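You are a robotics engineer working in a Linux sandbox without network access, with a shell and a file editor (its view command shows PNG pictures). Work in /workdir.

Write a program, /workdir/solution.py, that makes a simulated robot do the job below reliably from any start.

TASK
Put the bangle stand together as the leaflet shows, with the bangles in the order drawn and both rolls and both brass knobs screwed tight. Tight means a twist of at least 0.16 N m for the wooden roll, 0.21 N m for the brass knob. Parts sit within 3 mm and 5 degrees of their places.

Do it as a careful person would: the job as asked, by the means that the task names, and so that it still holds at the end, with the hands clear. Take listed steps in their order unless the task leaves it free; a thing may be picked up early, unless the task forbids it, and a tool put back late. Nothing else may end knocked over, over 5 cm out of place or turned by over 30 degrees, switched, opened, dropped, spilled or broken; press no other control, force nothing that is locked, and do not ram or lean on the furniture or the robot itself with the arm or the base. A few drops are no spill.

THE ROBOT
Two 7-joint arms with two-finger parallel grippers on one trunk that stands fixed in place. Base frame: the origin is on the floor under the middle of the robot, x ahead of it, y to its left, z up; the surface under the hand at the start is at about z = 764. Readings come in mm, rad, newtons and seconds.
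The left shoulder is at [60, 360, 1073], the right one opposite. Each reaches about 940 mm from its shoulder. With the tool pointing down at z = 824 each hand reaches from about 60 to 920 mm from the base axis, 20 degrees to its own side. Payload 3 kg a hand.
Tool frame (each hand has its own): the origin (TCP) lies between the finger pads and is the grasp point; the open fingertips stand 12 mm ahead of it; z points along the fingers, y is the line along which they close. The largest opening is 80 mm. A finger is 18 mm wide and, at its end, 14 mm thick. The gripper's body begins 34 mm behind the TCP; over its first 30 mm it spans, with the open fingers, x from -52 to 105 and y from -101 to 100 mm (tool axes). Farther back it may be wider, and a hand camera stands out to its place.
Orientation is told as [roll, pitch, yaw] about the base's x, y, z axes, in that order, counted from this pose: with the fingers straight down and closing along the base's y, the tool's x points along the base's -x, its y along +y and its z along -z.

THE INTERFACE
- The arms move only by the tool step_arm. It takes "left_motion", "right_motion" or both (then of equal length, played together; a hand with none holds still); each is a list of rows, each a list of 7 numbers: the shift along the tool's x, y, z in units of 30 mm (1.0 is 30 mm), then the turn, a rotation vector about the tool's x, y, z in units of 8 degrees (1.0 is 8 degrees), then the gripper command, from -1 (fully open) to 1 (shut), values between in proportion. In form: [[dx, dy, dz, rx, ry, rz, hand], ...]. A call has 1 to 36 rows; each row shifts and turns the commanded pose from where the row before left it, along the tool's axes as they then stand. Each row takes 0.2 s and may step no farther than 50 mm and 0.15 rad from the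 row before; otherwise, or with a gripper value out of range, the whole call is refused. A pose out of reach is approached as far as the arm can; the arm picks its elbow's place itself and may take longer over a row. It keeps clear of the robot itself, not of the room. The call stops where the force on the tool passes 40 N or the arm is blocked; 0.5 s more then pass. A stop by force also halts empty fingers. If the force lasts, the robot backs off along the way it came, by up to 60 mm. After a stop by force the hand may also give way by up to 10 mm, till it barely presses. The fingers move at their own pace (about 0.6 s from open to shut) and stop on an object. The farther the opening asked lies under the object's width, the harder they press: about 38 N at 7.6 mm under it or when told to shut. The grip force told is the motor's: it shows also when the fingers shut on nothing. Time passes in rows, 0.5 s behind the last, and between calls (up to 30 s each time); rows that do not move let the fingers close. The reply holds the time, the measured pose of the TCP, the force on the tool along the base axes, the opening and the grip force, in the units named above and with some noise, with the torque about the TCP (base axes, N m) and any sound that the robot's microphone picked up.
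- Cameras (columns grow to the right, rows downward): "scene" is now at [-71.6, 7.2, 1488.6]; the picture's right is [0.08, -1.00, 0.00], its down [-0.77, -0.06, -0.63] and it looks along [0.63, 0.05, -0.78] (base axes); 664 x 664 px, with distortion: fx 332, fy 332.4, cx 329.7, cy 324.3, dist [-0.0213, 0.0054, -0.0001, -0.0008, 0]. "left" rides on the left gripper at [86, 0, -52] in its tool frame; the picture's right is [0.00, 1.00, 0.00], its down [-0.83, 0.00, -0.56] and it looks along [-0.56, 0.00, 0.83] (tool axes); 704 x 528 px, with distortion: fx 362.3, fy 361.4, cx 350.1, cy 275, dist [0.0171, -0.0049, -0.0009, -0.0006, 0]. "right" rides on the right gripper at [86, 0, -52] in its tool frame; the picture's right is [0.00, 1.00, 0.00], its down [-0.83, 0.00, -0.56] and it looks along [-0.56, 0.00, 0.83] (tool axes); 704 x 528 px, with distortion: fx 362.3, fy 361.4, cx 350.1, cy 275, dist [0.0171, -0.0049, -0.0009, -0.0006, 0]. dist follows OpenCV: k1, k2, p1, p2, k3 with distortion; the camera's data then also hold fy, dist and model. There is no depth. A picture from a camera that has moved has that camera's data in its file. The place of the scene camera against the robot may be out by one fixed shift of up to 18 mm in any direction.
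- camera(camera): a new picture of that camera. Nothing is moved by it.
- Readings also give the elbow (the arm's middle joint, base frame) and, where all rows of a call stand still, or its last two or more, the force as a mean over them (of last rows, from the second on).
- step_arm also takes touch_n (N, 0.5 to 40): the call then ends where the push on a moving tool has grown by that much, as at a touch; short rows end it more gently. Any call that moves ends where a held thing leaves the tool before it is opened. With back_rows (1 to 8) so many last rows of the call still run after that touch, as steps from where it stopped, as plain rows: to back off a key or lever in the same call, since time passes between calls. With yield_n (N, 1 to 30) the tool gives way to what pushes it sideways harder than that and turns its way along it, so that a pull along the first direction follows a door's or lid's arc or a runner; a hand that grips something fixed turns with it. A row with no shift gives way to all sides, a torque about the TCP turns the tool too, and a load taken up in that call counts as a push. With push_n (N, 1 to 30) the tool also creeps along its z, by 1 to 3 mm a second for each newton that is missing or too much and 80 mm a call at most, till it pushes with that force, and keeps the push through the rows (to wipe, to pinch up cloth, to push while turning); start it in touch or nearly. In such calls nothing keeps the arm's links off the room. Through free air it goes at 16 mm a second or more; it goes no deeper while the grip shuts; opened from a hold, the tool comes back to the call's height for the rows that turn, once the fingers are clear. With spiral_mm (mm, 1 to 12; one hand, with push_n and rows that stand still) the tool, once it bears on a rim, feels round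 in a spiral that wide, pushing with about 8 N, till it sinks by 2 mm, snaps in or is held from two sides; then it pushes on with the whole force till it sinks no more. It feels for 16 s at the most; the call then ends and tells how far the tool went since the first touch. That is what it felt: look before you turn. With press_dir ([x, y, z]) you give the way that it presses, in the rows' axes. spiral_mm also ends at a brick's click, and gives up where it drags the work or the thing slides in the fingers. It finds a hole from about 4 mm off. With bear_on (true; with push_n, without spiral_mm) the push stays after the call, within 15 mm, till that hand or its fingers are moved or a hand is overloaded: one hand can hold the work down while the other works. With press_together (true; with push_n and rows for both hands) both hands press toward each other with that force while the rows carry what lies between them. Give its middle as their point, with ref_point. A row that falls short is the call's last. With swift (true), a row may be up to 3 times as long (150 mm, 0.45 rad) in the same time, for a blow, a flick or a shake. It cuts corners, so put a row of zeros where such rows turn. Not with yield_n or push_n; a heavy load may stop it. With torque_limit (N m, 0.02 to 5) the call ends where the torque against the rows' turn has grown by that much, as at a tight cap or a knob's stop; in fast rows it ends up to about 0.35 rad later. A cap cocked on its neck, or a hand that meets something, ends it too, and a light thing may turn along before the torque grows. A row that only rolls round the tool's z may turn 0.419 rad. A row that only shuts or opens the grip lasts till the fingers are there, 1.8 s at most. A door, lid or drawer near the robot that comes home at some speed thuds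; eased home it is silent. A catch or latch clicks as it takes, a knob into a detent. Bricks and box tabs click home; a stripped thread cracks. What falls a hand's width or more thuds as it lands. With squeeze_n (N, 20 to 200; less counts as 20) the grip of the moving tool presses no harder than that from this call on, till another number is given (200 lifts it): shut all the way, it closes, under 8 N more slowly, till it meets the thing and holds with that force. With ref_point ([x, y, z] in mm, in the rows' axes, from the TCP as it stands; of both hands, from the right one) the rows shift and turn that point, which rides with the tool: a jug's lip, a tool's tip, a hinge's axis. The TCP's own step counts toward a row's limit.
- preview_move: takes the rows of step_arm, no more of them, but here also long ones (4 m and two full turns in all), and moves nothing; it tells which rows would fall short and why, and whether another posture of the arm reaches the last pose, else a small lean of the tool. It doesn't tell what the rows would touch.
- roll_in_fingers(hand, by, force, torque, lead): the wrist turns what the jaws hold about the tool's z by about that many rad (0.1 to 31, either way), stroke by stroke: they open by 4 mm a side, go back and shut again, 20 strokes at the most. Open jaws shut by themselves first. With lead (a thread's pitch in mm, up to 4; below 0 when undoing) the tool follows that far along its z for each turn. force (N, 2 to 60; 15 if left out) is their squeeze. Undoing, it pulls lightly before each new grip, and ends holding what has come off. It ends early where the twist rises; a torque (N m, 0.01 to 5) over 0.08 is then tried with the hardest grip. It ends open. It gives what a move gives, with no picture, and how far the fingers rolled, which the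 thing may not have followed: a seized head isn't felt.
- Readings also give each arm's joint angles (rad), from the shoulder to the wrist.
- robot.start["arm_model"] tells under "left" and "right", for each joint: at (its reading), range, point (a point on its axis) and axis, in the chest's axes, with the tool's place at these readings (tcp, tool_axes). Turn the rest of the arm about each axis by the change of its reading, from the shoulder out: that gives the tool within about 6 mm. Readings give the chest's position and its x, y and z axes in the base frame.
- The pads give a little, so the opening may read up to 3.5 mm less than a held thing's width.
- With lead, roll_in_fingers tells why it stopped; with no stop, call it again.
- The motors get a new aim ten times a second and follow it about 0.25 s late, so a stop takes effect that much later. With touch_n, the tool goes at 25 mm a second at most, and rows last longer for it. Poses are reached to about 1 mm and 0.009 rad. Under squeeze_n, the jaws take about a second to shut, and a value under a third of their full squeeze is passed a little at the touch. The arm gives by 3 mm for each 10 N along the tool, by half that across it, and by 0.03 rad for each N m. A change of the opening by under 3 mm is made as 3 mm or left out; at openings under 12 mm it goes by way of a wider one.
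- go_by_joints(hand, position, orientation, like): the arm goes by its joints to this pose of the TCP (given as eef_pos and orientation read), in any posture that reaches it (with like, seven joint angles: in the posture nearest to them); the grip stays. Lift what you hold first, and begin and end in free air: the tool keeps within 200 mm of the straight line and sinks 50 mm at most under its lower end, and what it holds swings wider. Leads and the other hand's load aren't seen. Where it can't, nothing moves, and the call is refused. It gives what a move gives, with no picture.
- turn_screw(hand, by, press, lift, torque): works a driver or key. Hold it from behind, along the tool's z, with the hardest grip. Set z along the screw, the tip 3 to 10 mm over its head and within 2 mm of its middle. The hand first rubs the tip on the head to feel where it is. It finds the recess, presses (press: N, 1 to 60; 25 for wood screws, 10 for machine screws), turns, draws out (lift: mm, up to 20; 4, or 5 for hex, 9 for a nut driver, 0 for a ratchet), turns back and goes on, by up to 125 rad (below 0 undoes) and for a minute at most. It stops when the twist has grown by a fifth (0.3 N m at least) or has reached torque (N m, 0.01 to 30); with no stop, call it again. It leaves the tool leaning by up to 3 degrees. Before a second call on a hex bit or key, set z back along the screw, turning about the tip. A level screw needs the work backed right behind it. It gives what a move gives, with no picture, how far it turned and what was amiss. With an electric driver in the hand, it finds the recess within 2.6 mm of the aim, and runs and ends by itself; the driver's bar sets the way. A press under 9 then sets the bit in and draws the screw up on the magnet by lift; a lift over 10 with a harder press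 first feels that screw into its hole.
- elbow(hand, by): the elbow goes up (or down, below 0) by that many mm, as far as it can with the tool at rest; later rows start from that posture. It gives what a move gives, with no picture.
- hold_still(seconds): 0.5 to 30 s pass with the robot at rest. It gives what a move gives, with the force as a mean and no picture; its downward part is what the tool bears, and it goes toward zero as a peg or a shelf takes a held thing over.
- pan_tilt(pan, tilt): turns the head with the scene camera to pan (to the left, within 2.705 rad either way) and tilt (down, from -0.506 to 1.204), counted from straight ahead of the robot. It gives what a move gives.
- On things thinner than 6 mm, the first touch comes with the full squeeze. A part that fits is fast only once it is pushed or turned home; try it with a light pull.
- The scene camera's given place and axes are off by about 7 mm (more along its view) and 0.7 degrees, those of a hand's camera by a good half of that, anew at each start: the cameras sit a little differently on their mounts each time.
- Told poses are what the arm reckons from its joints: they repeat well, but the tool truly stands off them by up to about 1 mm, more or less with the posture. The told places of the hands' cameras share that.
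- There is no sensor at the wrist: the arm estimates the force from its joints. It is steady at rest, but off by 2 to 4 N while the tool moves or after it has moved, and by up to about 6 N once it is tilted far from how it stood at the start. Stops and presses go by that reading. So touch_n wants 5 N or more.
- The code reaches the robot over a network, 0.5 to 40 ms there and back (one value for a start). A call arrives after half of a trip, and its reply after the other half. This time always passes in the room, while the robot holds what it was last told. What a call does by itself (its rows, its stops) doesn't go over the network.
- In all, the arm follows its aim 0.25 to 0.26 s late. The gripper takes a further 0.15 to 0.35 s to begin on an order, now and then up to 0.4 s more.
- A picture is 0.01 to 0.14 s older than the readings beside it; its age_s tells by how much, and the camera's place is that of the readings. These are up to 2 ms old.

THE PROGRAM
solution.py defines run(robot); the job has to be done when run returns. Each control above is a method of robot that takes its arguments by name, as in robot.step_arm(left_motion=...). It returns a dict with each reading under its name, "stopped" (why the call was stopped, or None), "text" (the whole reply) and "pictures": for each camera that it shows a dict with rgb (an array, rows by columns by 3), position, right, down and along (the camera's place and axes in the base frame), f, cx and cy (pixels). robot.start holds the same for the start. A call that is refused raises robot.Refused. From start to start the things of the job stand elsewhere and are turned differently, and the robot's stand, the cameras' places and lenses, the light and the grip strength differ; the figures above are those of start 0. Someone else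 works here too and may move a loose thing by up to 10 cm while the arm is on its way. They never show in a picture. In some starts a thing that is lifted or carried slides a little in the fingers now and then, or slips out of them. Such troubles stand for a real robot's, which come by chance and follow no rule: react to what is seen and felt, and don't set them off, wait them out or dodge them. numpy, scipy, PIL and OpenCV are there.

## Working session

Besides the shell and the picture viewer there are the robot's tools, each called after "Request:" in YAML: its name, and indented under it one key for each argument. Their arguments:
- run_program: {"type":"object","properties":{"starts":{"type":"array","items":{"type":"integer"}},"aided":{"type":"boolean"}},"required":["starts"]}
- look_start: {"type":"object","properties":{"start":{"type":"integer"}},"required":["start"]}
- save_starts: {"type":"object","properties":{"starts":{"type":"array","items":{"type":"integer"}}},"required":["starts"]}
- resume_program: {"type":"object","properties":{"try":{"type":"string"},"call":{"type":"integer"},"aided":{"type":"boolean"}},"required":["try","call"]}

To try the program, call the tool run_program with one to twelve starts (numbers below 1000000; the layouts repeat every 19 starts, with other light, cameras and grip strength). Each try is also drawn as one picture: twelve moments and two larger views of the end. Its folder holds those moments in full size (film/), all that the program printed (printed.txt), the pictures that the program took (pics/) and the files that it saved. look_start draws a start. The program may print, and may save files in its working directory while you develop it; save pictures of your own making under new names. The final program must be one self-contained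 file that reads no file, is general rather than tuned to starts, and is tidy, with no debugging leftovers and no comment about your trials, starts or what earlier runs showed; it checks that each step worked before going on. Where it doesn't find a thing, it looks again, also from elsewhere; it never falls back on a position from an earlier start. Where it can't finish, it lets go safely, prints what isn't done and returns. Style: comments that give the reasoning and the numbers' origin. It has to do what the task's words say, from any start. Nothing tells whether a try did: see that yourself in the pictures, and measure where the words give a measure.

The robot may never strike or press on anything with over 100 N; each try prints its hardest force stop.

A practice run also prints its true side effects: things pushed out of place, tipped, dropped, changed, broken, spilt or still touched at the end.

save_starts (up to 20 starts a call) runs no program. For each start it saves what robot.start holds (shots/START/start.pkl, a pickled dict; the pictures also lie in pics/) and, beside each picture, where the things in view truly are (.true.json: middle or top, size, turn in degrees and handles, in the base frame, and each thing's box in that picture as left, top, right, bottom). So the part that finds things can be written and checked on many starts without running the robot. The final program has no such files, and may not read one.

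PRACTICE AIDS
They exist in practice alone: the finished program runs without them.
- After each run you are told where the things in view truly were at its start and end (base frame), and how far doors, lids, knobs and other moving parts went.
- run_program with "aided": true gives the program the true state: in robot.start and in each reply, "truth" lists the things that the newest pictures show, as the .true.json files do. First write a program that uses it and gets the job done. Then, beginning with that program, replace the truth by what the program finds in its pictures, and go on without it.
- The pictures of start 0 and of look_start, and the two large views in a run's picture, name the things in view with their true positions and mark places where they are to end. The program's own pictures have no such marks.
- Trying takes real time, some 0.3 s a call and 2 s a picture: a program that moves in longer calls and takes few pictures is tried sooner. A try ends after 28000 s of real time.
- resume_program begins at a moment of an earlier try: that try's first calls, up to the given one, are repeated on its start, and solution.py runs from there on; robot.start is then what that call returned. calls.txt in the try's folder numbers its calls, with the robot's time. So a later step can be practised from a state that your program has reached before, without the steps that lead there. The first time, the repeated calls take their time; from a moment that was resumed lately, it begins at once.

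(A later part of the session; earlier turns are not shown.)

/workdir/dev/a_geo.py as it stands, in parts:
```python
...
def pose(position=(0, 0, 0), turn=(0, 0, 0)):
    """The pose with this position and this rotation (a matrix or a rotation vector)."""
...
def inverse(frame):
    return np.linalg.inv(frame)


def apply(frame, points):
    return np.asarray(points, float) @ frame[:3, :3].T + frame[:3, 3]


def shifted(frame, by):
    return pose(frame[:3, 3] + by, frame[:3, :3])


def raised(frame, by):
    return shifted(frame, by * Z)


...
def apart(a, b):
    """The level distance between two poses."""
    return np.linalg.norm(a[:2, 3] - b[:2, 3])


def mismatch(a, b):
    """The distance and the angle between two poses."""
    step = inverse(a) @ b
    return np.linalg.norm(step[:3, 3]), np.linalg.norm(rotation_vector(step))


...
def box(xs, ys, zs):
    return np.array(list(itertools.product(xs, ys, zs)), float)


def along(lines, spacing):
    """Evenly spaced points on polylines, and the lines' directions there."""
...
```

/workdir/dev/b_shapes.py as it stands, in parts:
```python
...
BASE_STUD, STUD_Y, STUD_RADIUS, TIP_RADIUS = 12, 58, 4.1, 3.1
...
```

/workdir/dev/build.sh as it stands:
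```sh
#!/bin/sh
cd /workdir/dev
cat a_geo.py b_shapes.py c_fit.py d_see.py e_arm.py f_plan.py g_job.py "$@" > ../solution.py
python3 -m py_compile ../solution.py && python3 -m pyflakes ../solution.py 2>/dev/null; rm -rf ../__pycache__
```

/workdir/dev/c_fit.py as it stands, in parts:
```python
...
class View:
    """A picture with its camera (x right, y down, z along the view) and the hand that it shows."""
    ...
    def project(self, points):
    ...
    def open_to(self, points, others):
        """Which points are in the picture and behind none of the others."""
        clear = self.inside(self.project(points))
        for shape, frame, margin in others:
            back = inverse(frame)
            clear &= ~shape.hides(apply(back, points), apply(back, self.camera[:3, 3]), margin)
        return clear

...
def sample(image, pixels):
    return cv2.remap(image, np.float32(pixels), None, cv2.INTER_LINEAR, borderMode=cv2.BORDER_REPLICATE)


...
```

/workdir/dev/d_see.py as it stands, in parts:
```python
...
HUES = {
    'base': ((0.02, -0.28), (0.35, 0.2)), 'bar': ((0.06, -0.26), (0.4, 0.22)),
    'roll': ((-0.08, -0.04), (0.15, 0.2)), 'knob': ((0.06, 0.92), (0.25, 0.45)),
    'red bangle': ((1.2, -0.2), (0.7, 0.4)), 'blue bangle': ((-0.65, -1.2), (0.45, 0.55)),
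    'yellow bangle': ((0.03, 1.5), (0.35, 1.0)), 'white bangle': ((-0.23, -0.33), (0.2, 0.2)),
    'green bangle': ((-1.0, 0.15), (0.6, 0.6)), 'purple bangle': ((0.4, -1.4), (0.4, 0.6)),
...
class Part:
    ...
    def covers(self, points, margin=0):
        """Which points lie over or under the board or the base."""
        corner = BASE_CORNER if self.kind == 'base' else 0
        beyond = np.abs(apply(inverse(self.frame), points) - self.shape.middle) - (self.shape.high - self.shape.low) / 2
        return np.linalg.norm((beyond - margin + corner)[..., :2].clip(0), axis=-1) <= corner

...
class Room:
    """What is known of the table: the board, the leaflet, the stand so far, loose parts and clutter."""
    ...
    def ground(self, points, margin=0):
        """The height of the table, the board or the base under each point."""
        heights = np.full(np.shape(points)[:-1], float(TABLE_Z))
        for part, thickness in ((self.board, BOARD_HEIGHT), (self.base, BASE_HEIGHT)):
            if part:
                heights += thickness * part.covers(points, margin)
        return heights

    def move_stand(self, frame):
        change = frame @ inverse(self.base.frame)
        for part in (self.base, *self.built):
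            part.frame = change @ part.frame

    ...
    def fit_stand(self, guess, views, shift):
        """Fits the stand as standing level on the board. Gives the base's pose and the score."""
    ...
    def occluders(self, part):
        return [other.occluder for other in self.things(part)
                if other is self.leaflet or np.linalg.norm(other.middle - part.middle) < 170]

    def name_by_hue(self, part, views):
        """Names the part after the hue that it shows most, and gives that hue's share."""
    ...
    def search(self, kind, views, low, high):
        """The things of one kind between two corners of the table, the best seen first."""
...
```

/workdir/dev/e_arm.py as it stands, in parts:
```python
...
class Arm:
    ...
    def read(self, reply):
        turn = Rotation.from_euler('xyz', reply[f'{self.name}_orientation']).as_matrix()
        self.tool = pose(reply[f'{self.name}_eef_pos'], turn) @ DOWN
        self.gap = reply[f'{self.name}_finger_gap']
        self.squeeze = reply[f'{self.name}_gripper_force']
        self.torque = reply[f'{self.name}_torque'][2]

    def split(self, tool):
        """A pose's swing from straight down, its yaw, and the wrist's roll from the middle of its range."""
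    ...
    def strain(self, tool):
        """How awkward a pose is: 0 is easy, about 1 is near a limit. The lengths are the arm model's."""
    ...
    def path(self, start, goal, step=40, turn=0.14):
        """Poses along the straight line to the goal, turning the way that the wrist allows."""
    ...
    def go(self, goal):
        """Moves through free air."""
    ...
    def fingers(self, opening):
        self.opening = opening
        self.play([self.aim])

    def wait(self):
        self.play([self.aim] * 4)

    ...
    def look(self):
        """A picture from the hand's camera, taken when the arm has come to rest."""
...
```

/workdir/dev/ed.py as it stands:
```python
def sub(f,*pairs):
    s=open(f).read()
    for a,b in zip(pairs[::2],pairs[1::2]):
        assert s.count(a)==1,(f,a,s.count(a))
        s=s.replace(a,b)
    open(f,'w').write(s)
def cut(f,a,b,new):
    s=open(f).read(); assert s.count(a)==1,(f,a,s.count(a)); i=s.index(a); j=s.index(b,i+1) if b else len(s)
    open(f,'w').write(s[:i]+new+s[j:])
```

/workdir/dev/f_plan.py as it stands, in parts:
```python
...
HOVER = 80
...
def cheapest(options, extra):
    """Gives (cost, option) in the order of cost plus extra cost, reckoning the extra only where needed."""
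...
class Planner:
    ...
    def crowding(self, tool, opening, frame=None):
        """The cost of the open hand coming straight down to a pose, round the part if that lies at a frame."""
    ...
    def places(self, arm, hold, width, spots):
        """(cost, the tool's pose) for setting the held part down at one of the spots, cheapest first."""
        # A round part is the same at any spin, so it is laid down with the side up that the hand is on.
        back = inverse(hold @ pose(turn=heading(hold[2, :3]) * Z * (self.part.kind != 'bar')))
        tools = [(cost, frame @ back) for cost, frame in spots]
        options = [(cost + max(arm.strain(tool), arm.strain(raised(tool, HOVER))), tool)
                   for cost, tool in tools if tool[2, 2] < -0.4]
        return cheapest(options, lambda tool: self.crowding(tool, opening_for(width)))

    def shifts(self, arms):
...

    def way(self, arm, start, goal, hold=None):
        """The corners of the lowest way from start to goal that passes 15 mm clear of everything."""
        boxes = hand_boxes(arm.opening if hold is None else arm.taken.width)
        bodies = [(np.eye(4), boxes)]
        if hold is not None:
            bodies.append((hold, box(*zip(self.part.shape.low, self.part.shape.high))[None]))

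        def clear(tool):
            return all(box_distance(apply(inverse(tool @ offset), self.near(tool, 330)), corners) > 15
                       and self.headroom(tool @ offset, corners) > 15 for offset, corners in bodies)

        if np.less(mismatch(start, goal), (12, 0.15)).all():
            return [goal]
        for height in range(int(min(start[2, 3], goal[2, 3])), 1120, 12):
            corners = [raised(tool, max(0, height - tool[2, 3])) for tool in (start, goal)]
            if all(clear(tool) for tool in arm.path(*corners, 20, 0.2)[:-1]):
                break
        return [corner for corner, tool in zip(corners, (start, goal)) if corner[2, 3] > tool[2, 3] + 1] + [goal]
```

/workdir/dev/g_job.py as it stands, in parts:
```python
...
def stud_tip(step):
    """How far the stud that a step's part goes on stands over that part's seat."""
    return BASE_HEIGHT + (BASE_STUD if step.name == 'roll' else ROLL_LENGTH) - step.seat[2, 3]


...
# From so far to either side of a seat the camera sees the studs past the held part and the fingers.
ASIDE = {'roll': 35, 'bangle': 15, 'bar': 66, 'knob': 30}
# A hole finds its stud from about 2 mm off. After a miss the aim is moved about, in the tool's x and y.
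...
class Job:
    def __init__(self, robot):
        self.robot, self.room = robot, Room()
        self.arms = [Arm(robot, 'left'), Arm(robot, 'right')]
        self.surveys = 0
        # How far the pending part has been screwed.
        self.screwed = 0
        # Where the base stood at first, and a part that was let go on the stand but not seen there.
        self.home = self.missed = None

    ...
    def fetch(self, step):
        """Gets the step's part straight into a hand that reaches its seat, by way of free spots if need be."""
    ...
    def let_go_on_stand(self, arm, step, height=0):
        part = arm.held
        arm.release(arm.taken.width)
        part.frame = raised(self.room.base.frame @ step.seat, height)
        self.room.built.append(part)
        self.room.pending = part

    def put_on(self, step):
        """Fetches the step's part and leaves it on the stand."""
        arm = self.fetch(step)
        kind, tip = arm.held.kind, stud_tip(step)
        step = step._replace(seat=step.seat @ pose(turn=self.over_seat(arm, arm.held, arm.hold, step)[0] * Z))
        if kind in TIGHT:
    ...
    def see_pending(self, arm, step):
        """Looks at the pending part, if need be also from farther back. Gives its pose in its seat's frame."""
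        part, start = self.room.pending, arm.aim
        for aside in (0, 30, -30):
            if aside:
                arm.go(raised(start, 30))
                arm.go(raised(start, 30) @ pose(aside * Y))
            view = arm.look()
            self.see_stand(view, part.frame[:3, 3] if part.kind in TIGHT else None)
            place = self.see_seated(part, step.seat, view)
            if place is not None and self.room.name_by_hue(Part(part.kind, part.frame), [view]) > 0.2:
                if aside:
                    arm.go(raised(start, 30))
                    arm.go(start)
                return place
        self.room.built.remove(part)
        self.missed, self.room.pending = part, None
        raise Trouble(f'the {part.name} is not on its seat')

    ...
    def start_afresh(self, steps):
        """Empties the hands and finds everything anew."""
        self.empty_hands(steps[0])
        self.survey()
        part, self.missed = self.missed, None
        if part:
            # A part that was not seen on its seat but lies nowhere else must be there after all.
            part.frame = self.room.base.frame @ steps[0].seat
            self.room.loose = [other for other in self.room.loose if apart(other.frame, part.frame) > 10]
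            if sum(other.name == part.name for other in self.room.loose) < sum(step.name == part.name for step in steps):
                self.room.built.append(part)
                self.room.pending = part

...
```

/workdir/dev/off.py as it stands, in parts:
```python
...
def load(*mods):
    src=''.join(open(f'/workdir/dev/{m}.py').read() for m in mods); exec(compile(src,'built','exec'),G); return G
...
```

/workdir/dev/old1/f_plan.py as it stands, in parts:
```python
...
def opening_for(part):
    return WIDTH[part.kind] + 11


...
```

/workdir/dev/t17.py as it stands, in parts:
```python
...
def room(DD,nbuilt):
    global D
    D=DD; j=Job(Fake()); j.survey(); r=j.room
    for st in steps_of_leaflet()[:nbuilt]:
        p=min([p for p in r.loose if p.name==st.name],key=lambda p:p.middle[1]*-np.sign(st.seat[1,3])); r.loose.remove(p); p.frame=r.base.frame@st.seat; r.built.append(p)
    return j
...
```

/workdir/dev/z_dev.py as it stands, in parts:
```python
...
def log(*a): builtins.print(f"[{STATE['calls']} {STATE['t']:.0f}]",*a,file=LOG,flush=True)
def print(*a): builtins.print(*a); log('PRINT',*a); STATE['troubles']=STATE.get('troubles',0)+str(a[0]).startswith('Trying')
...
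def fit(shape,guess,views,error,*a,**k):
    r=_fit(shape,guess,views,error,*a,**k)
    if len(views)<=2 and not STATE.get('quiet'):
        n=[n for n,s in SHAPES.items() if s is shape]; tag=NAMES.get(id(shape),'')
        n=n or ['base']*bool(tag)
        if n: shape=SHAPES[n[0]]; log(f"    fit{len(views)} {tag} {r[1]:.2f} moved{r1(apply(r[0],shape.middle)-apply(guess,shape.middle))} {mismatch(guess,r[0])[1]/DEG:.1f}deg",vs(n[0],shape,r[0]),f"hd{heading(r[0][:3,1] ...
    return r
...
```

View /workdir/v/m.png

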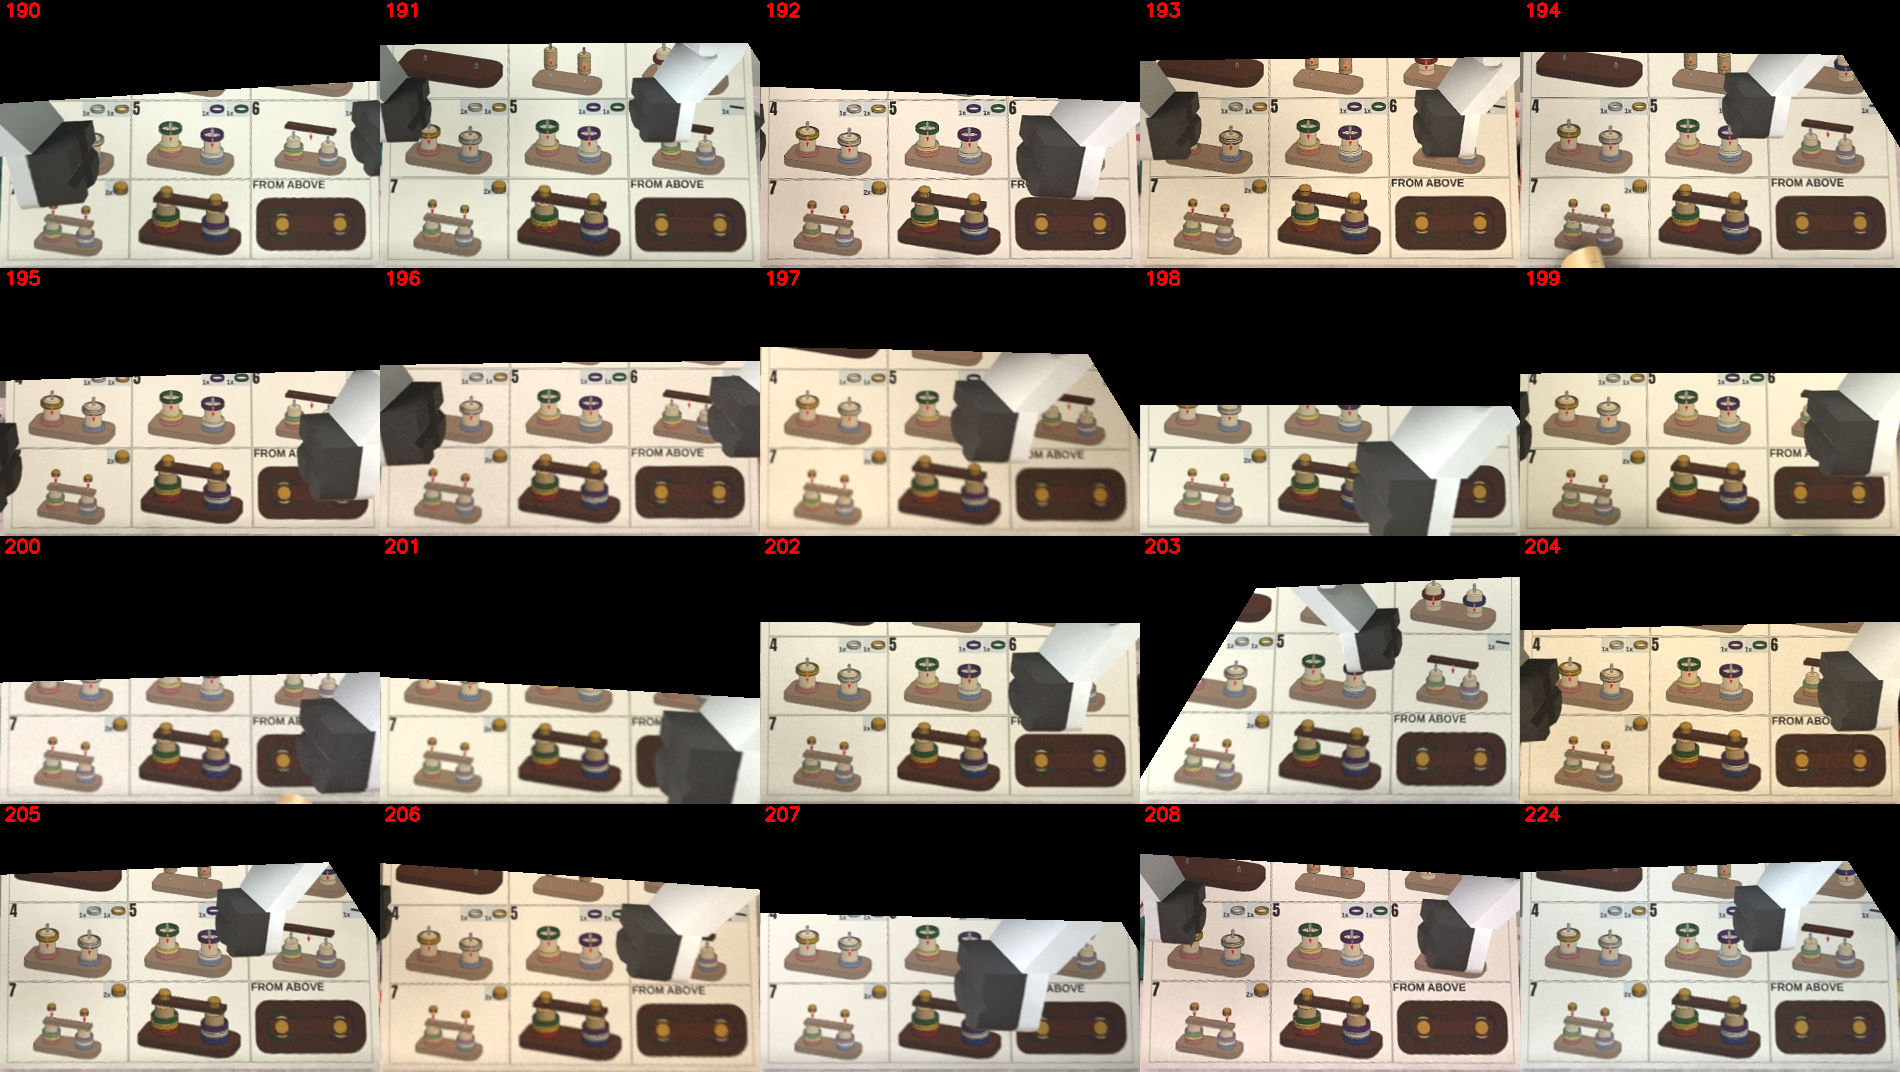

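```bash
cd /workdir/runs; cat > /tmp/slips.py <<'EOF'
import re,glob,numpy as np
tot=0
for f in sorted(glob.glob('/workdir/runs/01[0-9]_*/log.txt')):
    L=open(f).read().split('\n'); last={}; step=''; lifts=0; base=None
    for i,l in enumerate(L):
        m=re.match(r'\[(\d+) (\d+)\] STEP (.*) real',l)
        if m: step=m[3]
        m=re.search(r'base@(\[[^]]*\])',l)
        if m: base=np.array(eval(m[1]))
        m=re.match(r'\[(\d+) (\d+)\]    \. ([lr]) (\d+) .*?(\[[-\d., ]+\]) F .* g ([\d.]+) ([\d.]+) q',l)
        if not m: continue
        t,h,p,g,F=int(m[2]),m[3],np.array(eval(m[5])),float(m[6]),float(m[7])
        s=last.get(h)
        if s and 'left the tool' in l:
            print(f[14:26],step[:20].ljust(20),'OUT  t+',t-s['t'],'xy',round(np.linalg.norm((p-s['p'])[:2])),'up',round(p[2]-s['p'][2]),'from base',None if base is None else (p-base)[:2].round()); last[h]=None
        elif s and F<4 and abs(g-s['g'])<3 and p[2]>s['p'][2]+8:
            print(f[14:26],step[:20].ljust(20),'dip  t+',t-s['t'],'xy',round(np.linalg.norm((p-s['p'])[:2])),'up',round(p[2]-s['p'][2]))
        elif F>15 and not s: last[h]=dict(t=t,p=p,g=g)
        elif F<4: last[h]=None
EOF
python3 /tmp/slips.py
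```

```text
010_start95/ roll right           OUT  t+ 1 xy 1 up 34 from base [-107. -156.]
011_start23/ knob right           OUT  t+ 2 xy 1 up 35 from base [ -57. -215.]
017_start210 roll left            OUT  t+ 1 xy 1 up 35 from base None
017_start211 roll left            OUT  t+ 1 xy 0 up 35 from base None
017_start213 blue bangle right    OUT  t+ 4 xy 78 up 130 from base [ 58. 106.]
017_start213 knob right           OUT  t+ 4 xy 86 up 76 from base [  61. -176.]
017_start213 knob right           OUT  t+ 4 xy 43 up 90 from base [  46. -151.]
018_start214 roll right           dip  t+ 17 xy 380 up 15
018_start214 roll right           dip  t+ 19 xy 380 up 15
018_start220 blue bangle right    dip  t+ 0 xy 1 up 36
019_start217 roll left            OUT  t+ 6 xy 207 up 31 from base None
019_start218 roll right           dip  t+ 1 xy 0 up 36
019_start218 roll right           OUT  t+ 2 xy 2 up 36 from base [-104. -149.]
019_start224 roll right           dip  t+ 1 xy 0 up 36
019_start224 roll right           OUT  t+ 9 xy 371 up 82 from base [ -48. -316.]
019_start224 roll right           OUT  t+ 1 xy 1 up 35 from base [ -13. -300.]
019_start224 yellow bangle left   OUT  t+ 5 xy 161 up 118 from base [-33. 119.]
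019_start227 roll right           OUT  t+ 1 xy 1 up 35 from base [ 173. -227.]
019_start227 white bangle right   OUT  t+ 5 xy 160 up 115 from base [ -74. -172.]
```

```bash
cd /workdir/runs; grep -n -E "STEP" 019_start227/log.txt | head -6; sh() { awk -v a=$2 -v b=$3 '{n=substr($1,2)+0} n>=a && n<=b' $1/log.txt | sed 's/ q \[[^]]*\]//' | cut -c1-${4:-200}; }; n=$(grep "STEP red" 019_start227/log.txt | sed 's/^\[\([0-9]*\).*/\1/'); sh 019_start227 $((n+8)) $((n+26)) 150 | grep -vE "fit1  |base\+"; sed -n "$((n+16)),$((n+18))p" 019_start227/calls.txt | cut -c1-100
```

```text
24:[22 33] STEP roll left real 132
169:[117 185] STEP roll right real 603
240:[161 252] STEP roll right real 814
450:[301 466] STEP red bangle left real 1452
510:[337 511] STEP blue bangle right real 1549
607:[399 579] STEP yellow bangle left real 1684
[309 482]    . l 1 1s  [561.2, -161.6, 867.4] F [-0.1, -0.4, 1.3] Tz 0.23 g 69.8 0.1  
[310 482]   look 39 l[561.2, -161.6, 867.4] sw[-0.0, 0.0] roll1.07
[311 482]  direct red bangle [561.0, -161.0, 780.0] l[560.9, -160.6, 787.5] sw[-0.0, -0.0] roll1.08
[312 484]    . l 1 1s  [560.4, -161.5, 867.5] F [0.5, -0.4, 1.2] Tz 0.19 g 69.8 0.0  
[313 488]    . l 21 7s {'touch_n': 8} [560.0, -162.0, 787.7] F [0.2, -0.6, 0.7] Tz 0.3 g 69.8 0.0  
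[314 490]    . l 1 3s  [560.2, -161.8, 787.6] F [-0.2, -0.5, 0.5] Tz 0.31 g 59.2 26.5  
[315 490]    . l 2 4s  [559.7, -161.9, 822.9] F [0.4, -0.5, -1.4] Tz 0.21 g 59.2 27.3  
[316 492]    . l 4 4s  [559.9, -160.8, 917.8] F [0.7, -0.1, -0.9] Tz 0.35 g 59.2 26.9  
[317 495]    . l 8 8s  [532.8, 73.8, 917.4] F [-0.6, -1.3, 0.2] Tz 0.22 g 59.2 26.9  
[318 497]    . l 1 3s  [533.0, 74.7, 914.2] F [-1.0, -1.6, 0.5] Tz 0.26 g 59.2 26.8  
[319 497]    . l 1 1s  [533.0, 74.6, 914.2] F [-1.0, -1.7, 0.4] Tz 0.27 g 59.2 27.0  
[320 497]   look 40 l[533.0, 74.6, 914.2] sw[-0.0, 0.0] roll0.02
[320 497]   held True tcp [1.0, -0.6, 14.4] tilt0.0
[321 499]    . l 2 3s  [562.1, 79.8, 914.0] F [-0.7, -1.3, -0.8] Tz 0.23 g 59.2 27.1  
[322 499]    . l 1 2s  [562.2, 80.6, 913.7] F [-0.5, -1.0, -0.5] Tz 0.18 g 59.2 26.8  
[323 499]   look 41 l[562.2, 80.6, 913.7] sw[-0.0, -0.0] roll0.00
[323 499]   held True tcp [1.2, -0.7, 14.3] tilt0.2
[323 499]     fit2 roll+roll 0.65 moved[0.1, 0.2, 0.6] 0.1deg base@[547.4, 20.5, 789.1] lean0.2 err[0.4, -0.5, 0.1] tilt0 yaw-89.0 hd0.8
[324 501]    . l 1 3s  [547.1, 77.0, 913.6] F [1.2, -0.5, 0.5] Tz 0.23 g 59.2 27.2  
[325 501]    . l 1 2s  [546.9, 76.8, 913.5] F [1.0, -0.1, 0.5] Tz 0.25 g 59.2 27.3  
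[326 501]   look 42 l[546.9, 76.8, 913.5] sw[-0.0, -0.0] roll0.01
[326 501]   held True tcp [1.1, -0.6, 14.4] tilt0.1
[327 502]    . l 1 2s  [547.3, 77.1, 898.9] F [0.6, 0.3, 1.0] Tz 0.28 g 59.2 27.2  
317 495.2 s step_arm
318 496.6 s step_arm
319 497.4 s step_arm
```

```bash
cd /workdir/dev && cat > x_drop.py <<'EOF'


def run(robot):
    import pickle
    dx, dy = map(float, open('/workdir/dev/exp.txt').read().split())
    arm = Arm(robot, 'left')
    e = pickle.load(open('/workdir/runs/019_start227/v041.pkl', 'rb')); arm.mount = inverse(e['tool']) @ e['camera']
    arm.opening = 47
    start = arm.aim
    arm.go(shifted(start, (dx, dy, 0)))
    arm.fingers(70); arm.wait()
    arm.go(raised(start, 12))
    for i, T in enumerate([raised(start, 12), raised(start, 40) @ pose(30 * Y)]):
        arm.go(T); v = arm.look()
        t = robot.camera(camera='left')['truth']
        pickle.dump(dict(hand='left', pic=v.lens, camera=v.camera, tool=v.tool, gap=v.gap, truth=t), open(f'v{i+1:03}.pkl', 'wb'))
    print([(x['name'], x['centre'], x['tilt']) for x in t if 'red' in x['name'] or 'roll' in x['name']])
EOF
echo "-15 0" > exp.txt; ./build.sh x_drop.py
```

```text
(no output)
```

Request:
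resume_program:
  try: "019_start227"
  call: 325
  aided: true

```text
start 227: the program ran to its end; ended at 508 s after 12 calls; force stops 0; side effects: none; picture: runs/020_start227/film.png
truly, at the start (base frame, mm): bangle stand base middle [545.0, 20.0, 789.0], turned -90.0 degrees; top bar middle [696.0, -12.0, 779.0], turned 60.0 degrees; red bangle middle [560.0, -160.0, 780.0], turned -90.0 degrees; yellow bangle middle [470.0, 295.0, 780.0], turned -90.0 degrees; green bangle middle [500.0, -295.0, 780.0], turned 144.0 degrees; blue bangle middle [560.0, 200.0, 780.0], turned -90.0 degrees; white bangle middle [404.0, -294.0, 779.0], turned -24.0 degrees; purple bangle middle [565.0, 295.0, 780.0], turned -90.0 degrees; wooden roll middle [655.0, 185.0, 817.0], turned -90.0 degrees; wooden roll middle [718.0, -194.0, 794.0], turned -46.0 degrees; brass knob middle [655.0, 270.0, 783.0], turned -90.0 degrees; brass knob middle [655.0, -230.0, 783.0], turned -90.0 degrees; bangle stand kit board middle [580.0, 20.0, 768.0], turned -90.0 degrees; bangle stand leaflet middle [897.0, 130.0, 897.0], turned -84.0 degrees; rubber mallet middle [660.0, -450.0, 793.0], turned 6.0 degrees; blue cloth middle [800.0, 495.0, 776.0], its own corners [[755.0, 543.0, 767.0], [751.0, 534.0, 773.0], [735.0, 524.0, 773.0], [753.0, 542.0, 785.0]], 29% lying open
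truly, at the end (base frame, mm): bangle stand base middle [547.0, 21.0, 789.0], turned -89.0 degrees; top bar middle [697.0, -12.0, 779.0], turned 60.0 degrees; red bangle middle [544.0, 82.0, 800.0], turned -166.0 degrees; yellow bangle middle [471.0, 295.0, 780.0], turned -90.0 degrees; green bangle middle [501.0, -295.0, 780.0], turned 144.0 degrees; blue bangle middle [561.0, 200.0, 780.0], turned -90.0 degrees; white bangle middle [404.0, -294.0, 778.0], turned -24.0 degrees; purple bangle middle [566.0, 295.0, 780.0], turned -90.0 degrees; wooden roll middle [546.0, 79.0, 838.0], turned -34.0 degrees; wooden roll middle [548.0, -37.0, 838.0], turned -172.0 degrees; brass knob middle [656.0, 270.0, 783.0], turned -90.0 degrees; brass knob middle [656.0, -230.0, 783.0], turned -90.0 degrees; bangle stand kit board middle [581.0, 20.0, 768.0], turned -90.0 degrees; bangle stand leaflet middle [897.0, 130.0, 897.0], turned -84.0 degrees; yellow t-shirt middle [376.0, -628.0, 775.0], its own corners (two of the hem, then the upper outer ends) [[486.0, -600.0, 777.0], [485.0, -675.0, 772.0], [406.0, -694.0, 773.0], [406.0, -564.0, 775.0]], the middle of its top edge [488.0, -623.0, 773.0], 29% lying open; right tool box catch middle [638.0, -627.0, 896.0], turned to 0.0 degrees (shut 0.0, open 100.0)
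truly, parts that move: right tool box catch turns from 0 (shut) to 100 (open) degrees: 0 at the start, 0 to 0 on the way, 0 at the end
[('red bangle', [544.0, 82.0, 800.0], 0), ('wooden roll', [546.0, 79.0, 838.0], 0), ('wooden roll', [548.0, -37.0, 838.0], 0)]
```

```bash
cd /workdir/dev && echo "-22 0" > exp.txt && tail -20 ../solution.py | head -8
```

```text
def run(robot):
    Job(robot).run()


def run(robot):
    import pickle
    dx, dy = map(float, open('/workdir/dev/exp.txt').read().split())
```

Request:
resume_program:
  try: "019_start227"
  call: 325
  aided: true

```text
start 227: the program ran to its end; ended at 508 s after 12 calls; force stops 0; side effects: none; picture: runs/021_start227/film.png
truly, at the start (base frame, mm): bangle stand base middle [545.0, 20.0, 789.0], turned -90.0 degrees; top bar middle [696.0, -12.0, 779.0], turned 60.0 degrees; red bangle middle [560.0, -160.0, 780.0], turned -90.0 degrees; yellow bangle middle [470.0, 295.0, 780.0], turned -90.0 degrees; green bangle middle [500.0, -295.0, 780.0], turned 144.0 degrees; blue bangle middle [560.0, 200.0, 780.0], turned -90.0 degrees; white bangle middle [404.0, -294.0, 779.0], turned -24.0 degrees; purple bangle middle [565.0, 295.0, 780.0], turned -90.0 degrees; wooden roll middle [655.0, 185.0, 817.0], turned -90.0 degrees; wooden roll middle [718.0, -194.0, 794.0], turned -46.0 degrees; brass knob middle [655.0, 270.0, 783.0], turned -90.0 degrees; brass knob middle [655.0, -230.0, 783.0], turned -90.0 degrees; bangle stand kit board middle [580.0, 20.0, 768.0], turned -90.0 degrees; bangle stand leaflet middle [897.0, 130.0, 897.0], turned -84.0 degrees; rubber mallet middle [660.0, -450.0, 793.0], turned 6.0 degrees; blue cloth middle [800.0, 495.0, 776.0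], its own corners [[755.0, 543.0, 767.0], [751.0, 534.0, 773.0], [735.0, 524.0, 773.0], [753.0, 542.0, 785.0]], 29% lying open
truly, at the end (base frame, mm): bangle stand base middle [547.0, 21.0, 789.0], turned -89.0 degrees; top bar middle [697.0, -12.0, 779.0], turned 60.0 degrees; red bangle middle [540.0, 78.0, 846.0], turned -123.0 degrees; yellow bangle middle [471.0, 295.0, 780.0], turned -90.0 degrees; green bangle middle [501.0, -295.0, 780.0], turned 144.0 degrees; blue bangle middle [561.0, 200.0, 780.0], turned -90.0 degrees; white bangle middle [404.0, -294.0, 778.0], turned -24.0 degrees; purple bangle middle [566.0, 295.0, 780.0], turned -90.0 degrees; wooden roll middle [547.0, 79.0, 838.0], turned -34.0 degrees; wooden roll middle [548.0, -37.0, 838.0], turned -172.0 degrees; brass knob middle [656.0, 270.0, 783.0], turned -90.0 degrees; brass knob middle [656.0, -230.0, 783.0], turned -90.0 degrees; bangle stand kit board middle [581.0, 20.0, 768.0], turned -90.0 degrees; bangle stand leaflet middle [897.0, 130.0, 897.0], turned -84.0 degrees; yellow t-shirt middle [376.0, -628.0, 775.0], its own corners (two of the hem, then the upper outer ends) [[486.0, -600.0, 777.0], [485.0, -675.0, 772.0], [406.0, -694.0, 773.0], [406.0, -564.0, 775.0]], the middle of its top edge [488.0, -623.0, 773.0], 29% lying open; right tool box catch middle [638.0, -627.0, 896.0], turned to 0.0 degrees (shut 0.0, open 100.0)
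truly, parts that move: right tool box catch turns from 0 (shut) to 100 (open) degrees: 0 at the start, 0 to 0 on the way, 0 at the end
[('red bangle', [540.0, 78.0, 846.0], 45), ('wooden roll', [547.0, 79.0, 838.0], 0), ('wooden roll', [548.0, -37.0, 838.0], 0)]
```

```bash
cd /workdir/dev && python3 -c "
import pickle,cv2,numpy as np
ims=[pickle.load(open(f'/workdir/runs/021_start227/v{i:03}.pkl','rb'))['pic']['rgb'] for i in (1,2)]
cv2.imwrite('/workdir/v/m.png',np.hstack(ims)[:,:,::-1])"; echo "0 -33" > exp.txt
```

```text
(no output)
```

View /workdir/v/m.png

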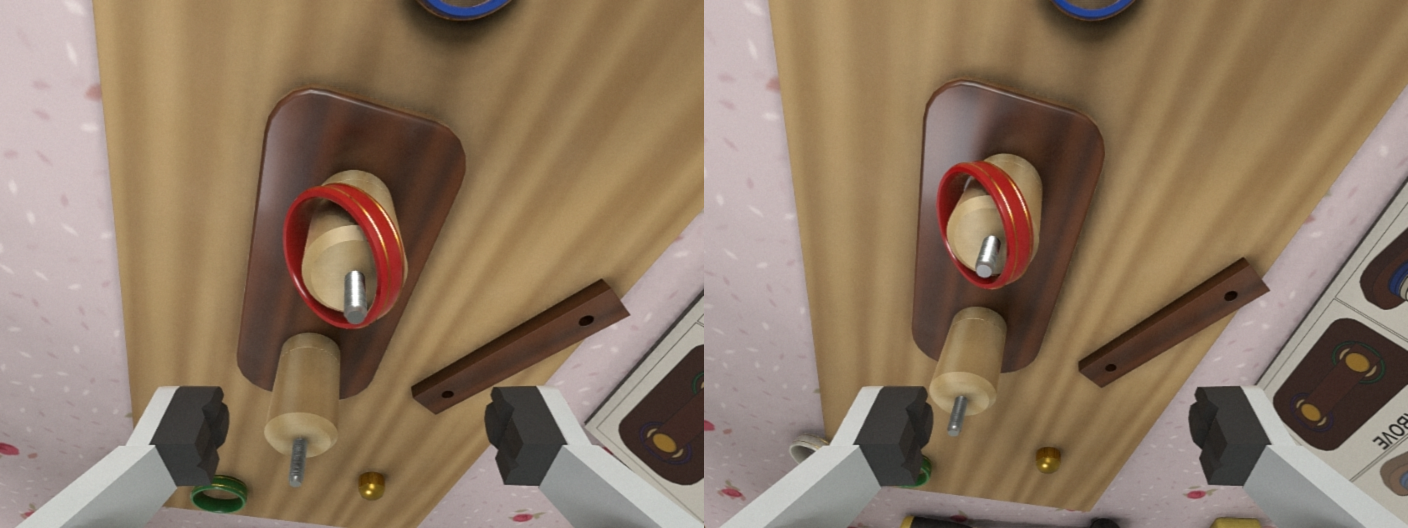

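Request:
resume_program:
  try: "019_start227"
  call: 325
  aided: true

```text
start 227: the program ran to its end; ended at 508 s after 12 calls; force stops 0; side effects: none; picture: runs/022_start227/film.png
truly, at the start (base frame, mm): bangle stand base middle [545.0, 20.0, 789.0], turned -90.0 degrees; top bar middle [696.0, -12.0, 779.0], turned 60.0 degrees; red bangle middle [560.0, -160.0, 780.0], turned -90.0 degrees; yellow bangle middle [470.0, 295.0, 780.0], turned -90.0 degrees; green bangle middle [500.0, -295.0, 780.0], turned 144.0 degrees; blue bangle middle [560.0, 200.0, 780.0], turned -90.0 degrees; white bangle middle [404.0, -294.0, 779.0], turned -24.0 degrees; purple bangle middle [565.0, 295.0, 780.0], turned -90.0 degrees; wooden roll middle [655.0, 185.0, 817.0], turned -90.0 degrees; wooden roll middle [718.0, -194.0, 794.0], turned -46.0 degrees; brass knob middle [655.0, 270.0, 783.0], turned -90.0 degrees; brass knob middle [655.0, -230.0, 783.0], turned -90.0 degrees; bangle stand kit board middle [580.0, 20.0, 768.0], turned -90.0 degrees; bangle stand leaflet middle [897.0, 130.0, 897.0], turned -84.0 degrees; rubber mallet middle [660.0, -450.0, 793.0], turned 6.0 degrees; blue cloth middle [800.0, 495.0, 776.0], its own corners [[755.0, 543.0, 767.0], [751.0, 534.0, 773.0], [735.0, 524.0, 773.0], [753.0, 542.0, 785.0]], 29% lying open
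truly, at the end (base frame, mm): bangle stand base middle [547.0, 21.0, 789.0], turned -89.0 degrees; top bar middle [697.0, -12.0, 779.0], turned 60.0 degrees; red bangle middle [547.0, 16.0, 800.0], turned 135.0 degrees; yellow bangle middle [471.0, 295.0, 780.0], turned -90.0 degrees; green bangle middle [501.0, -295.0, 780.0], turned 144.0 degrees; blue bangle middle [561.0, 200.0, 780.0], turned -90.0 degrees; white bangle middle [404.0, -294.0, 778.0], turned -24.0 degrees; purple bangle middle [566.0, 295.0, 780.0], turned -90.0 degrees; wooden roll middle [547.0, 79.0, 838.0], turned -34.0 degrees; wooden roll middle [548.0, -37.0, 838.0], turned -172.0 degrees; brass knob middle [656.0, 270.0, 783.0], turned -90.0 degrees; brass knob middle [656.0, -230.0, 783.0], turned -90.0 degrees; bangle stand kit board middle [581.0, 20.0, 768.0], turned -90.0 degrees; bangle stand leaflet middle [897.0, 130.0, 897.0], turned -84.0 degrees; yellow t-shirt middle [376.0, -628.0, 775.0], its own corners (two of the hem, then the upper outer ends) [[486.0, -600.0, 777.0], [485.0, -675.0, 772.0], [406.0, -694.0, 773.0], [406.0, -564.0, 775.0]], the middle of its top edge [488.0, -623.0, 773.0], 29% lying open; right tool box catch middle [638.0, -627.0, 896.0], turned to 0.0 degrees (shut 0.0, open 100.0)
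truly, parts that move: right tool box catch turns from 0 (shut) to 100 (open) degrees: 0 at the start, 0 to 0 on the way, 0 at the end
[('red bangle', [547.0, 16.0, 800.0], 180), ('wooden roll', [547.0, 79.0, 838.0], 0), ('wooden roll', [548.0, -37.0, 838.0], 0)]
```

```bash
cd /workdir/dev && export OMP_NUM_THREADS=1 OPENBLAS_NUM_THREADS=1 && mkdir -p bak19 && cp [a-g]_*.py z_dev.py bak19/ && cat > /tmp/e4.py <<'EOF'
import sys; sys.path.insert(0,'/workdir/dev')
from ed import *
sub('f_plan.py','''        return cheapest(options, lambda tool: self.crowding(tool, opening_for(width)))
''','''        # The hold is measured to about 1.5 mm; should the fingertips be that much lower, they only touch first.
        return cheapest(options, lambda tool: self.crowding(raised(tool, 1.5), opening_for(width)))
''','''    def way(self, arm, start, goal, hold=None):
''','''    def detour(self, arm, start, goal):
        """Poses by which a held part goes round the stand, as one shouldn't carry a thing over the work."""
        base, straight = self.room.base, arm.path(start, goal, 10)
        if base.covers(np.array([start[:3, 3], goal[:3, 3]]), 40).all() or apart(start, goal) < 60:
            return []
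        # The posts stand 50 mm out from the base. A mm over any thing counts as much as six over bare ground.
        posts = apply(base.frame, box((-100, 100), (-160, -STUD_Y, STUD_Y, 160), (0,)))
        tree, routes = cKDTree(self.points[:, :2]), []
        for route in itertools.chain(*(itertools.permutations(posts, count) for count in range(3))):
            line = np.array([start[:3, 3], *route, goal[:3, 3]]) * [1, 1, 0]
            lengths = np.cumsum(np.linalg.norm(np.diff(line, axis=0), axis=1))
            over = tree.query(along([line], 10)[0][:, :2], distance_upper_bound=25)[0] < 25
            tools = [straight[int((len(straight) - 1) * length / lengths[-1])] for length in lengths[:-1]]
            tools = [pose([*post[:2], tool[2, 3]], tool[:3, :3]) for post, tool in zip(route, tools)]
            if all(arm.strain(raised(tool, rise)) < 0.7 for tool in tools for rise in (0, HOVER)):
                routes.append((lengths[-1] + 50 * over.sum() + 40 * len(route), tools))
        return min(routes, key=lambda each: each[0])[1]

    def way(self, arm, start, goal, hold=None):
''','''        for height in range(int(min(start[2, 3], goal[2, 3])), 1120, 12):
            corners = [raised(tool, max(0, height - tool[2, 3])) for tool in (start, goal)]
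            if all(clear(tool) for tool in arm.path(*corners, 20, 0.2)[:-1]):
                break
        return [corner for corner, tool in zip(corners, (start, goal)) if corner[2, 3] > tool[2, 3] + 1] + [goal]
''','''        stops = [start, *([] if hold is None else self.detour(arm, start, goal)), goal]
        for height in range(int(min(start[2, 3], goal[2, 3])), 1120, 12):
            corners = [raised(tool, max(0, height - tool[2, 3])) for tool in stops]
            if all(map(clear, [tool for a, b in zip(corners, corners[1:]) for tool in arm.path(a, b, 20, 0.2)][:-1])):
                break
        return [corner for corner in corners if min(mismatch(corner, end)[0] for end in (start, goal)) > 1] + [goal]
''')
sub('g_job.py',"'bangle': 15, 'bar': 66","'bangle': 8, 'bar': 66",
'''        # Where the base stood at first, and a part that was let go on the stand but not seen there.
''','''        # Where the base stood at first, and a part that was on its way to its seat but is not seen there.
''',
'''        self.room.built.append(part)
        self.room.pending = part

    def put_on(self, step):
        """Fetches the step's part and leaves it on the stand."""
        arm = self.fetch(step)
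        kind, tip = arm.held.kind, stud_tip(step)
''','''        self.room.built.append(part)
        self.missed, self.room.pending = None, part

    def put_on(self, step):
        """Fetches the step's part and leaves it on the stand."""
        arm = self.fetch(step)
        self.missed, kind, tip = arm.held, arm.held.kind, stud_tip(step)
''',
'''            if place is not None and self.room.name_by_hue(Part(part.kind, part.frame), [view]) > 0.2:
''','''            found = Part(part.kind, part.frame)
            if place is not None and self.room.name_by_hue(found, [view]) > 0.2 and found.name == part.name:
''',
'''            # A part that was not seen on its seat but lies nowhere else must be there after all.
''','''            # A part that lies nowhere else may be on its seat after all, so it is looked for there next.
''')
EOF
python3 /tmp/e4.py; cat > /tmp/hue.py <<'EOF'
# does the name check hold for the bangles seen on the stand in earlier runs?
import sys,re; sys.path.insert(0,'/workdir/dev')
from off import *
g=load('a_geo','b_shapes','c_fit','d_see'); globals().update({k:v for k,v in g.items() if not k.startswith('__')})
n=bad=0; low=[]
for D in sorted(glob.glob('/workdir/runs/01[789]_*')):
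    look=None
    for l in open(D+'/log.txt'):
        m=re.search(r'  look (\d+) ',l)
        if m: look=int(m[1])
        m=re.search(r'ONSTAND (\w+ bangle) (\[[^]]*\])',l)
        if m:
            e=pickle.load(open(f'{D}/v{look:03}.pkl','rb')); v=View(e['hand'],e['pic'],e['camera'],e['tool'],e['gap'])
            r=Room(); r.board_hue=e['hue']; k,nm,f=e['built'][-1]; p=Part(k,f@pose(eval(m[2])))
            s=r.name_by_hue(p,[v]); n+=1; low.append(round(float(s),2))
            if p.name!=m[1]: bad+=1; print(D,look,m[1],p.name,s)
print(n,bad,sorted(low)[:8])
EOF
python3 /tmp/hue.py
```

```text
/workdir/runs/017_start211 68 white bangle blue bangle 0.12121212121212122
/workdir/runs/017_start212 63 green bangle white bangle 0.9696969696969697
/workdir/runs/018_start219 64 white bangle blue bangle 0.30303030303030304
/workdir/runs/019_start217 77 green bangle yellow bangle 0.24242424242424243
68 4 [0.12, 0.24, 0.24, 0.3, 0.3, 0.3, 0.3, 0.3]
```

```bash
cd /workdir/dev && export OMP_NUM_THREADS=1 OPENBLAS_NUM_THREADS=1 && cat > /tmp/hue.py <<'EOF'
import sys,re; sys.path.insert(0,'/workdir/dev')
from off import *
g=load('a_geo','b_shapes','c_fit','d_see'); globals().update({k:v for k,v in g.items() if not k.startswith('__')})
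nxt={'red bangle':'yellow bangle','blue bangle':'white bangle','yellow bangle':'green bangle','white bangle':'purple bangle'}
def share(r,p,v,name):
    core=apply(p.frame,p.shape.core); core=core[v.open_to(core,[(v.fingers,v.tool,2),*r.occluders(p)])]
    h=sample(v.tone,v.project(core)[None])[0,:,1:]-r.board_hue[v.hand]; hue,sp=HUES[name]
    return round(float((np.linalg.norm((h-hue)/sp,axis=1)<1).mean()),2)
res=collections.defaultdict(list)
for D in sorted(glob.glob('/workdir/runs/01[789]_*')):
    for l in open(D+'/log.txt'):
        m=re.search(r'  look (\d+) ',l)
        if m: look=int(m[1])
        m=re.search(r'ONSTAND (\w+ bangle) (\[[^]]*\])',l)
        if m:
            e=pickle.load(open(f'{D}/v{look:03}.pkl','rb')); v=View(e['hand'],e['pic'],e['camera'],e['tool'],e['gap'])
            r=Room(); r.board_hue=e['hue']; r.base=Part('base',e['base'])
            for k,nm,f in e['built']: p=Part(k,f); p.name=nm; r.built.append(p)
            r.pending=p; r.move_stand(r.fit_stand(r.base.frame,[v],3.5)[0]); seat=p.frame
            p.frame,sc=fit(p.shape,seat,[v],(2.5,2.5,.3,.1,.1,.1),others=r.occluders(p))
            res['there '+m[1]].append((round(float(sc),2),share(r,p,v,m[1])))
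            if m[1] in nxt:
                q=Part('bangle',raised(seat,14)); r.built.append(q); q.frame,sc=fit(q.shape,q.frame,[v],(2.5,2.5,.3,.1,.1,.1),others=r.occluders(q))
                res['gone '+nxt[m[1]]].append((round(float(sc),2),share(r,q,v,nxt[m[1]])))
for k in sorted(res): a=np.array(res[k]); print(k.ljust(20),'fit',np.sort(a[:,0])[[0,1,-2,-1]],'hue',np.sort(a[:,1]))
EOF
python3 /tmp/hue.py
```

```text
gone green bangle    fit [0.2  0.34 0.39 0.39] hue [0. 0. 0. 0. 0. 0. 0. 0. 0. 0. 0.]
gone purple bangle   fit [0.35 0.36 0.43 0.44] hue [0. 0. 0. 0. 0. 0. 0. 0. 0. 0. 0.]
gone white bangle    fit [0.22 0.26 0.45 0.47] hue [0.   0.   0.05 0.14 0.15 0.15 0.15 0.15 0.19 0.24 0.35]
gone yellow bangle   fit [0.38 0.39 0.45 0.49] hue [0. 0. 0. 0. 0. 0. 0. 0. 0. 0. 0. 0.]
there blue bangle    fit [0.68 0.68 0.75 0.76] hue [0.9  0.95 0.95 1.   1.   1.   1.   1.   1.   1.   1.  ]
there green bangle   fit [0.63 0.66 0.79 0.82] hue [0.76 0.79 0.79 0.79 0.8  0.8  0.85 0.85 0.86 1.   1.   1.  ]
there purple bangle  fit [0.51 0.67 0.77 0.78] hue [0.24 0.84 0.86 1.   1.   1.   1.   1.   1.   1.   1.  ]
there red bangle     fit [0.63 0.66 0.74 0.74] hue [0.71 0.74 0.75 0.75 0.75 0.75 0.76 0.8  0.8  0.81 0.85 1.  ]
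there white bangle   fit [0.63 0.66 0.75 0.78] hue [0.95 1.   1.   1.   1.   1.   1.   1.   1.   1.   1.  ]
there yellow bangle  fit [0.64 0.66 0.73 0.73] hue [0.79 1.   1.   1.   1.   1.   1.   1.   1.   1.   1.  ]
```

```bash
cd /workdir/dev && export OMP_NUM_THREADS=1 OPENBLAS_NUM_THREADS=1 && cat > /tmp/hue2.py <<'EOF'
import sys,re; sys.path.insert(0,'/workdir/dev')
from off import *
g=load('a_geo','b_shapes','c_fit','d_see'); globals().update({k:v for k,v in g.items() if not k.startswith('__')})
def share(r,p,v,name):
    core=apply(p.frame,p.shape.core); core=core[v.open_to(core,[(v.fingers,v.tool,2),*r.occluders(p)])]
    h=sample(v.tone,v.project(core)[None])[0,:,1:]-r.board_hue[v.hand]; hue,sp=HUES[name]
    return round(float((np.linalg.norm((h-hue)/sp,axis=1)<1).mean()),2),np.median(h,0).round(2),len(h)
res=collections.defaultdict(list)
for D in sorted(glob.glob('/workdir/runs/01[789]_*')):
    k=0
    for l in open(D+'/log.txt'):
        m=re.search(r'  look (\d+) ',l)
        if m: look=int(m[1])
        m=re.search(r'ONSTAND (purple bangle|roll|knob|bar) (\[[^]]*\])',l)
        if m:
            k+=1
            if m[1] in('roll','knob') and k%4: continue
            e=pickle.load(open(f'{D}/v{look:03}.pkl','rb')); v=View(e['hand'],e['pic'],e['camera'],e['tool'],e['gap'])
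            r=Room(); r.board_hue=e['hue']; r.base=Part('base',e['base'])
            for kk,nm,f in e['built']: p=Part(kk,f); p.name=nm; r.built.append(p)
            r.pending=p; r.move_stand(r.fit_stand(r.base.frame,[v],3.5)[0]); seat=p.frame
            p.frame,sc=fit(p.shape,seat,[v],(2.5,2.5,.3,.1,.1,.1) if kk=='bangle' else (1,1,2,.7,.7,.5),others=r.occluders(p))
            s=share(r,p,v,m[1]); res[m[1]].append((sc,s[0]))
            if s[0]<.45: print(D[-12:],look,m[1],round(sc,2),s)
for k in sorted(res): a=np.array(res[k]).round(2); print(k.ljust(14),len(a),'fit',np.sort(a[:,0])[:4],'hue',np.sort(a[:,1])[:8])
EOF
python3 /tmp/hue2.py
```

```text
017_start213 30 roll 0.65 (0.44, array([0.03, 0.12], dtype=float32), 63)
019_start224 94 purple bangle 0.51 (0.24, array([ 0.01, -0.48], dtype=float32), 21)
bar            11 fit [0.71 0.72 0.72 0.72] hue [0.59 0.64 0.66 0.69 0.69 0.7  0.72 0.76]
knob           60 fit [0.44 0.47 0.49 0.5 ] hue [0.84 0.86 0.88 0.89 0.9  0.9  0.92 0.92]
purple bangle  11 fit [0.51 0.67 0.68 0.71] hue [0.24 0.84 0.86 1.   1.   1.   1.   1.  ]
roll           41 fit [0.6  0.61 0.61 0.62] hue [0.44 0.46 0.49 0.49 0.51 0.54 0.54 0.56]
```

```bash
cd /workdir/dev && grep -A12 " look 94 " /workdir/runs/019_start224/log.txt | cut -c1-170 | head -8; python3 -c "
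import pickle,cv2,numpy as np
ims=[pickle.load(open(f'/workdir/runs/019_start224/v{i:03}.pkl','rb'))['pic']['rgb'] for i in (93,94)]
cv2.imwrite('/workdir/v/m.png',np.hstack(ims)[:,:,::-1])"
```

```text
[704 1005]   look 94 l[547.6, -88.4, 903.6] sw[0.0, 0.0] roll-0.01
[704 1005]     fit1 base+roll+roll 0.58 moved[-0.0, -0.0, -0.8] 0.2deg base@[546.0, -29.2, 788.2] lean0.0 err[0.0, -0.2, -0.8] tilt0 yaw-89.0 hd1.1
[704 1005]     fit1 roll+roll 0.57 moved[-0.0, 0.1, 0.3] 0.0deg base@[546.0, -29.0, 788.4] lean0.0 err[0.0, -0.0, -0.6] tilt0 yaw-89.0 hd1.1
[704 1005]     fit1  0.53 moved[0.4, 1.3, -0.0] 0.0deg bangle@[547.6, -85.7, 827.4] lean0.0 err[-0.4, 5.3, -0.6] tilt0 yaw178.0 
[704 1005]   SEATED purple bangle [0.5, 1.3, -0.0] true [0.9, -4.0]
[704 1005]  ONSTAND purple bangle [0.5, 1.3, -0.0] lean0.0 screwed25.33
[704 1005] DONE base@[546.0, -29.0, 788.4] lean0.0 err[0.0, -0.0, -0.6] tilt0 yaw-89.0 | purple bangle@[547.2, -87.0, 827.4] lean0.0 err[-0.8, 4.0, -0.6] tilt0 yaw178.0
[704 1005] STEP bar top real 2717
```

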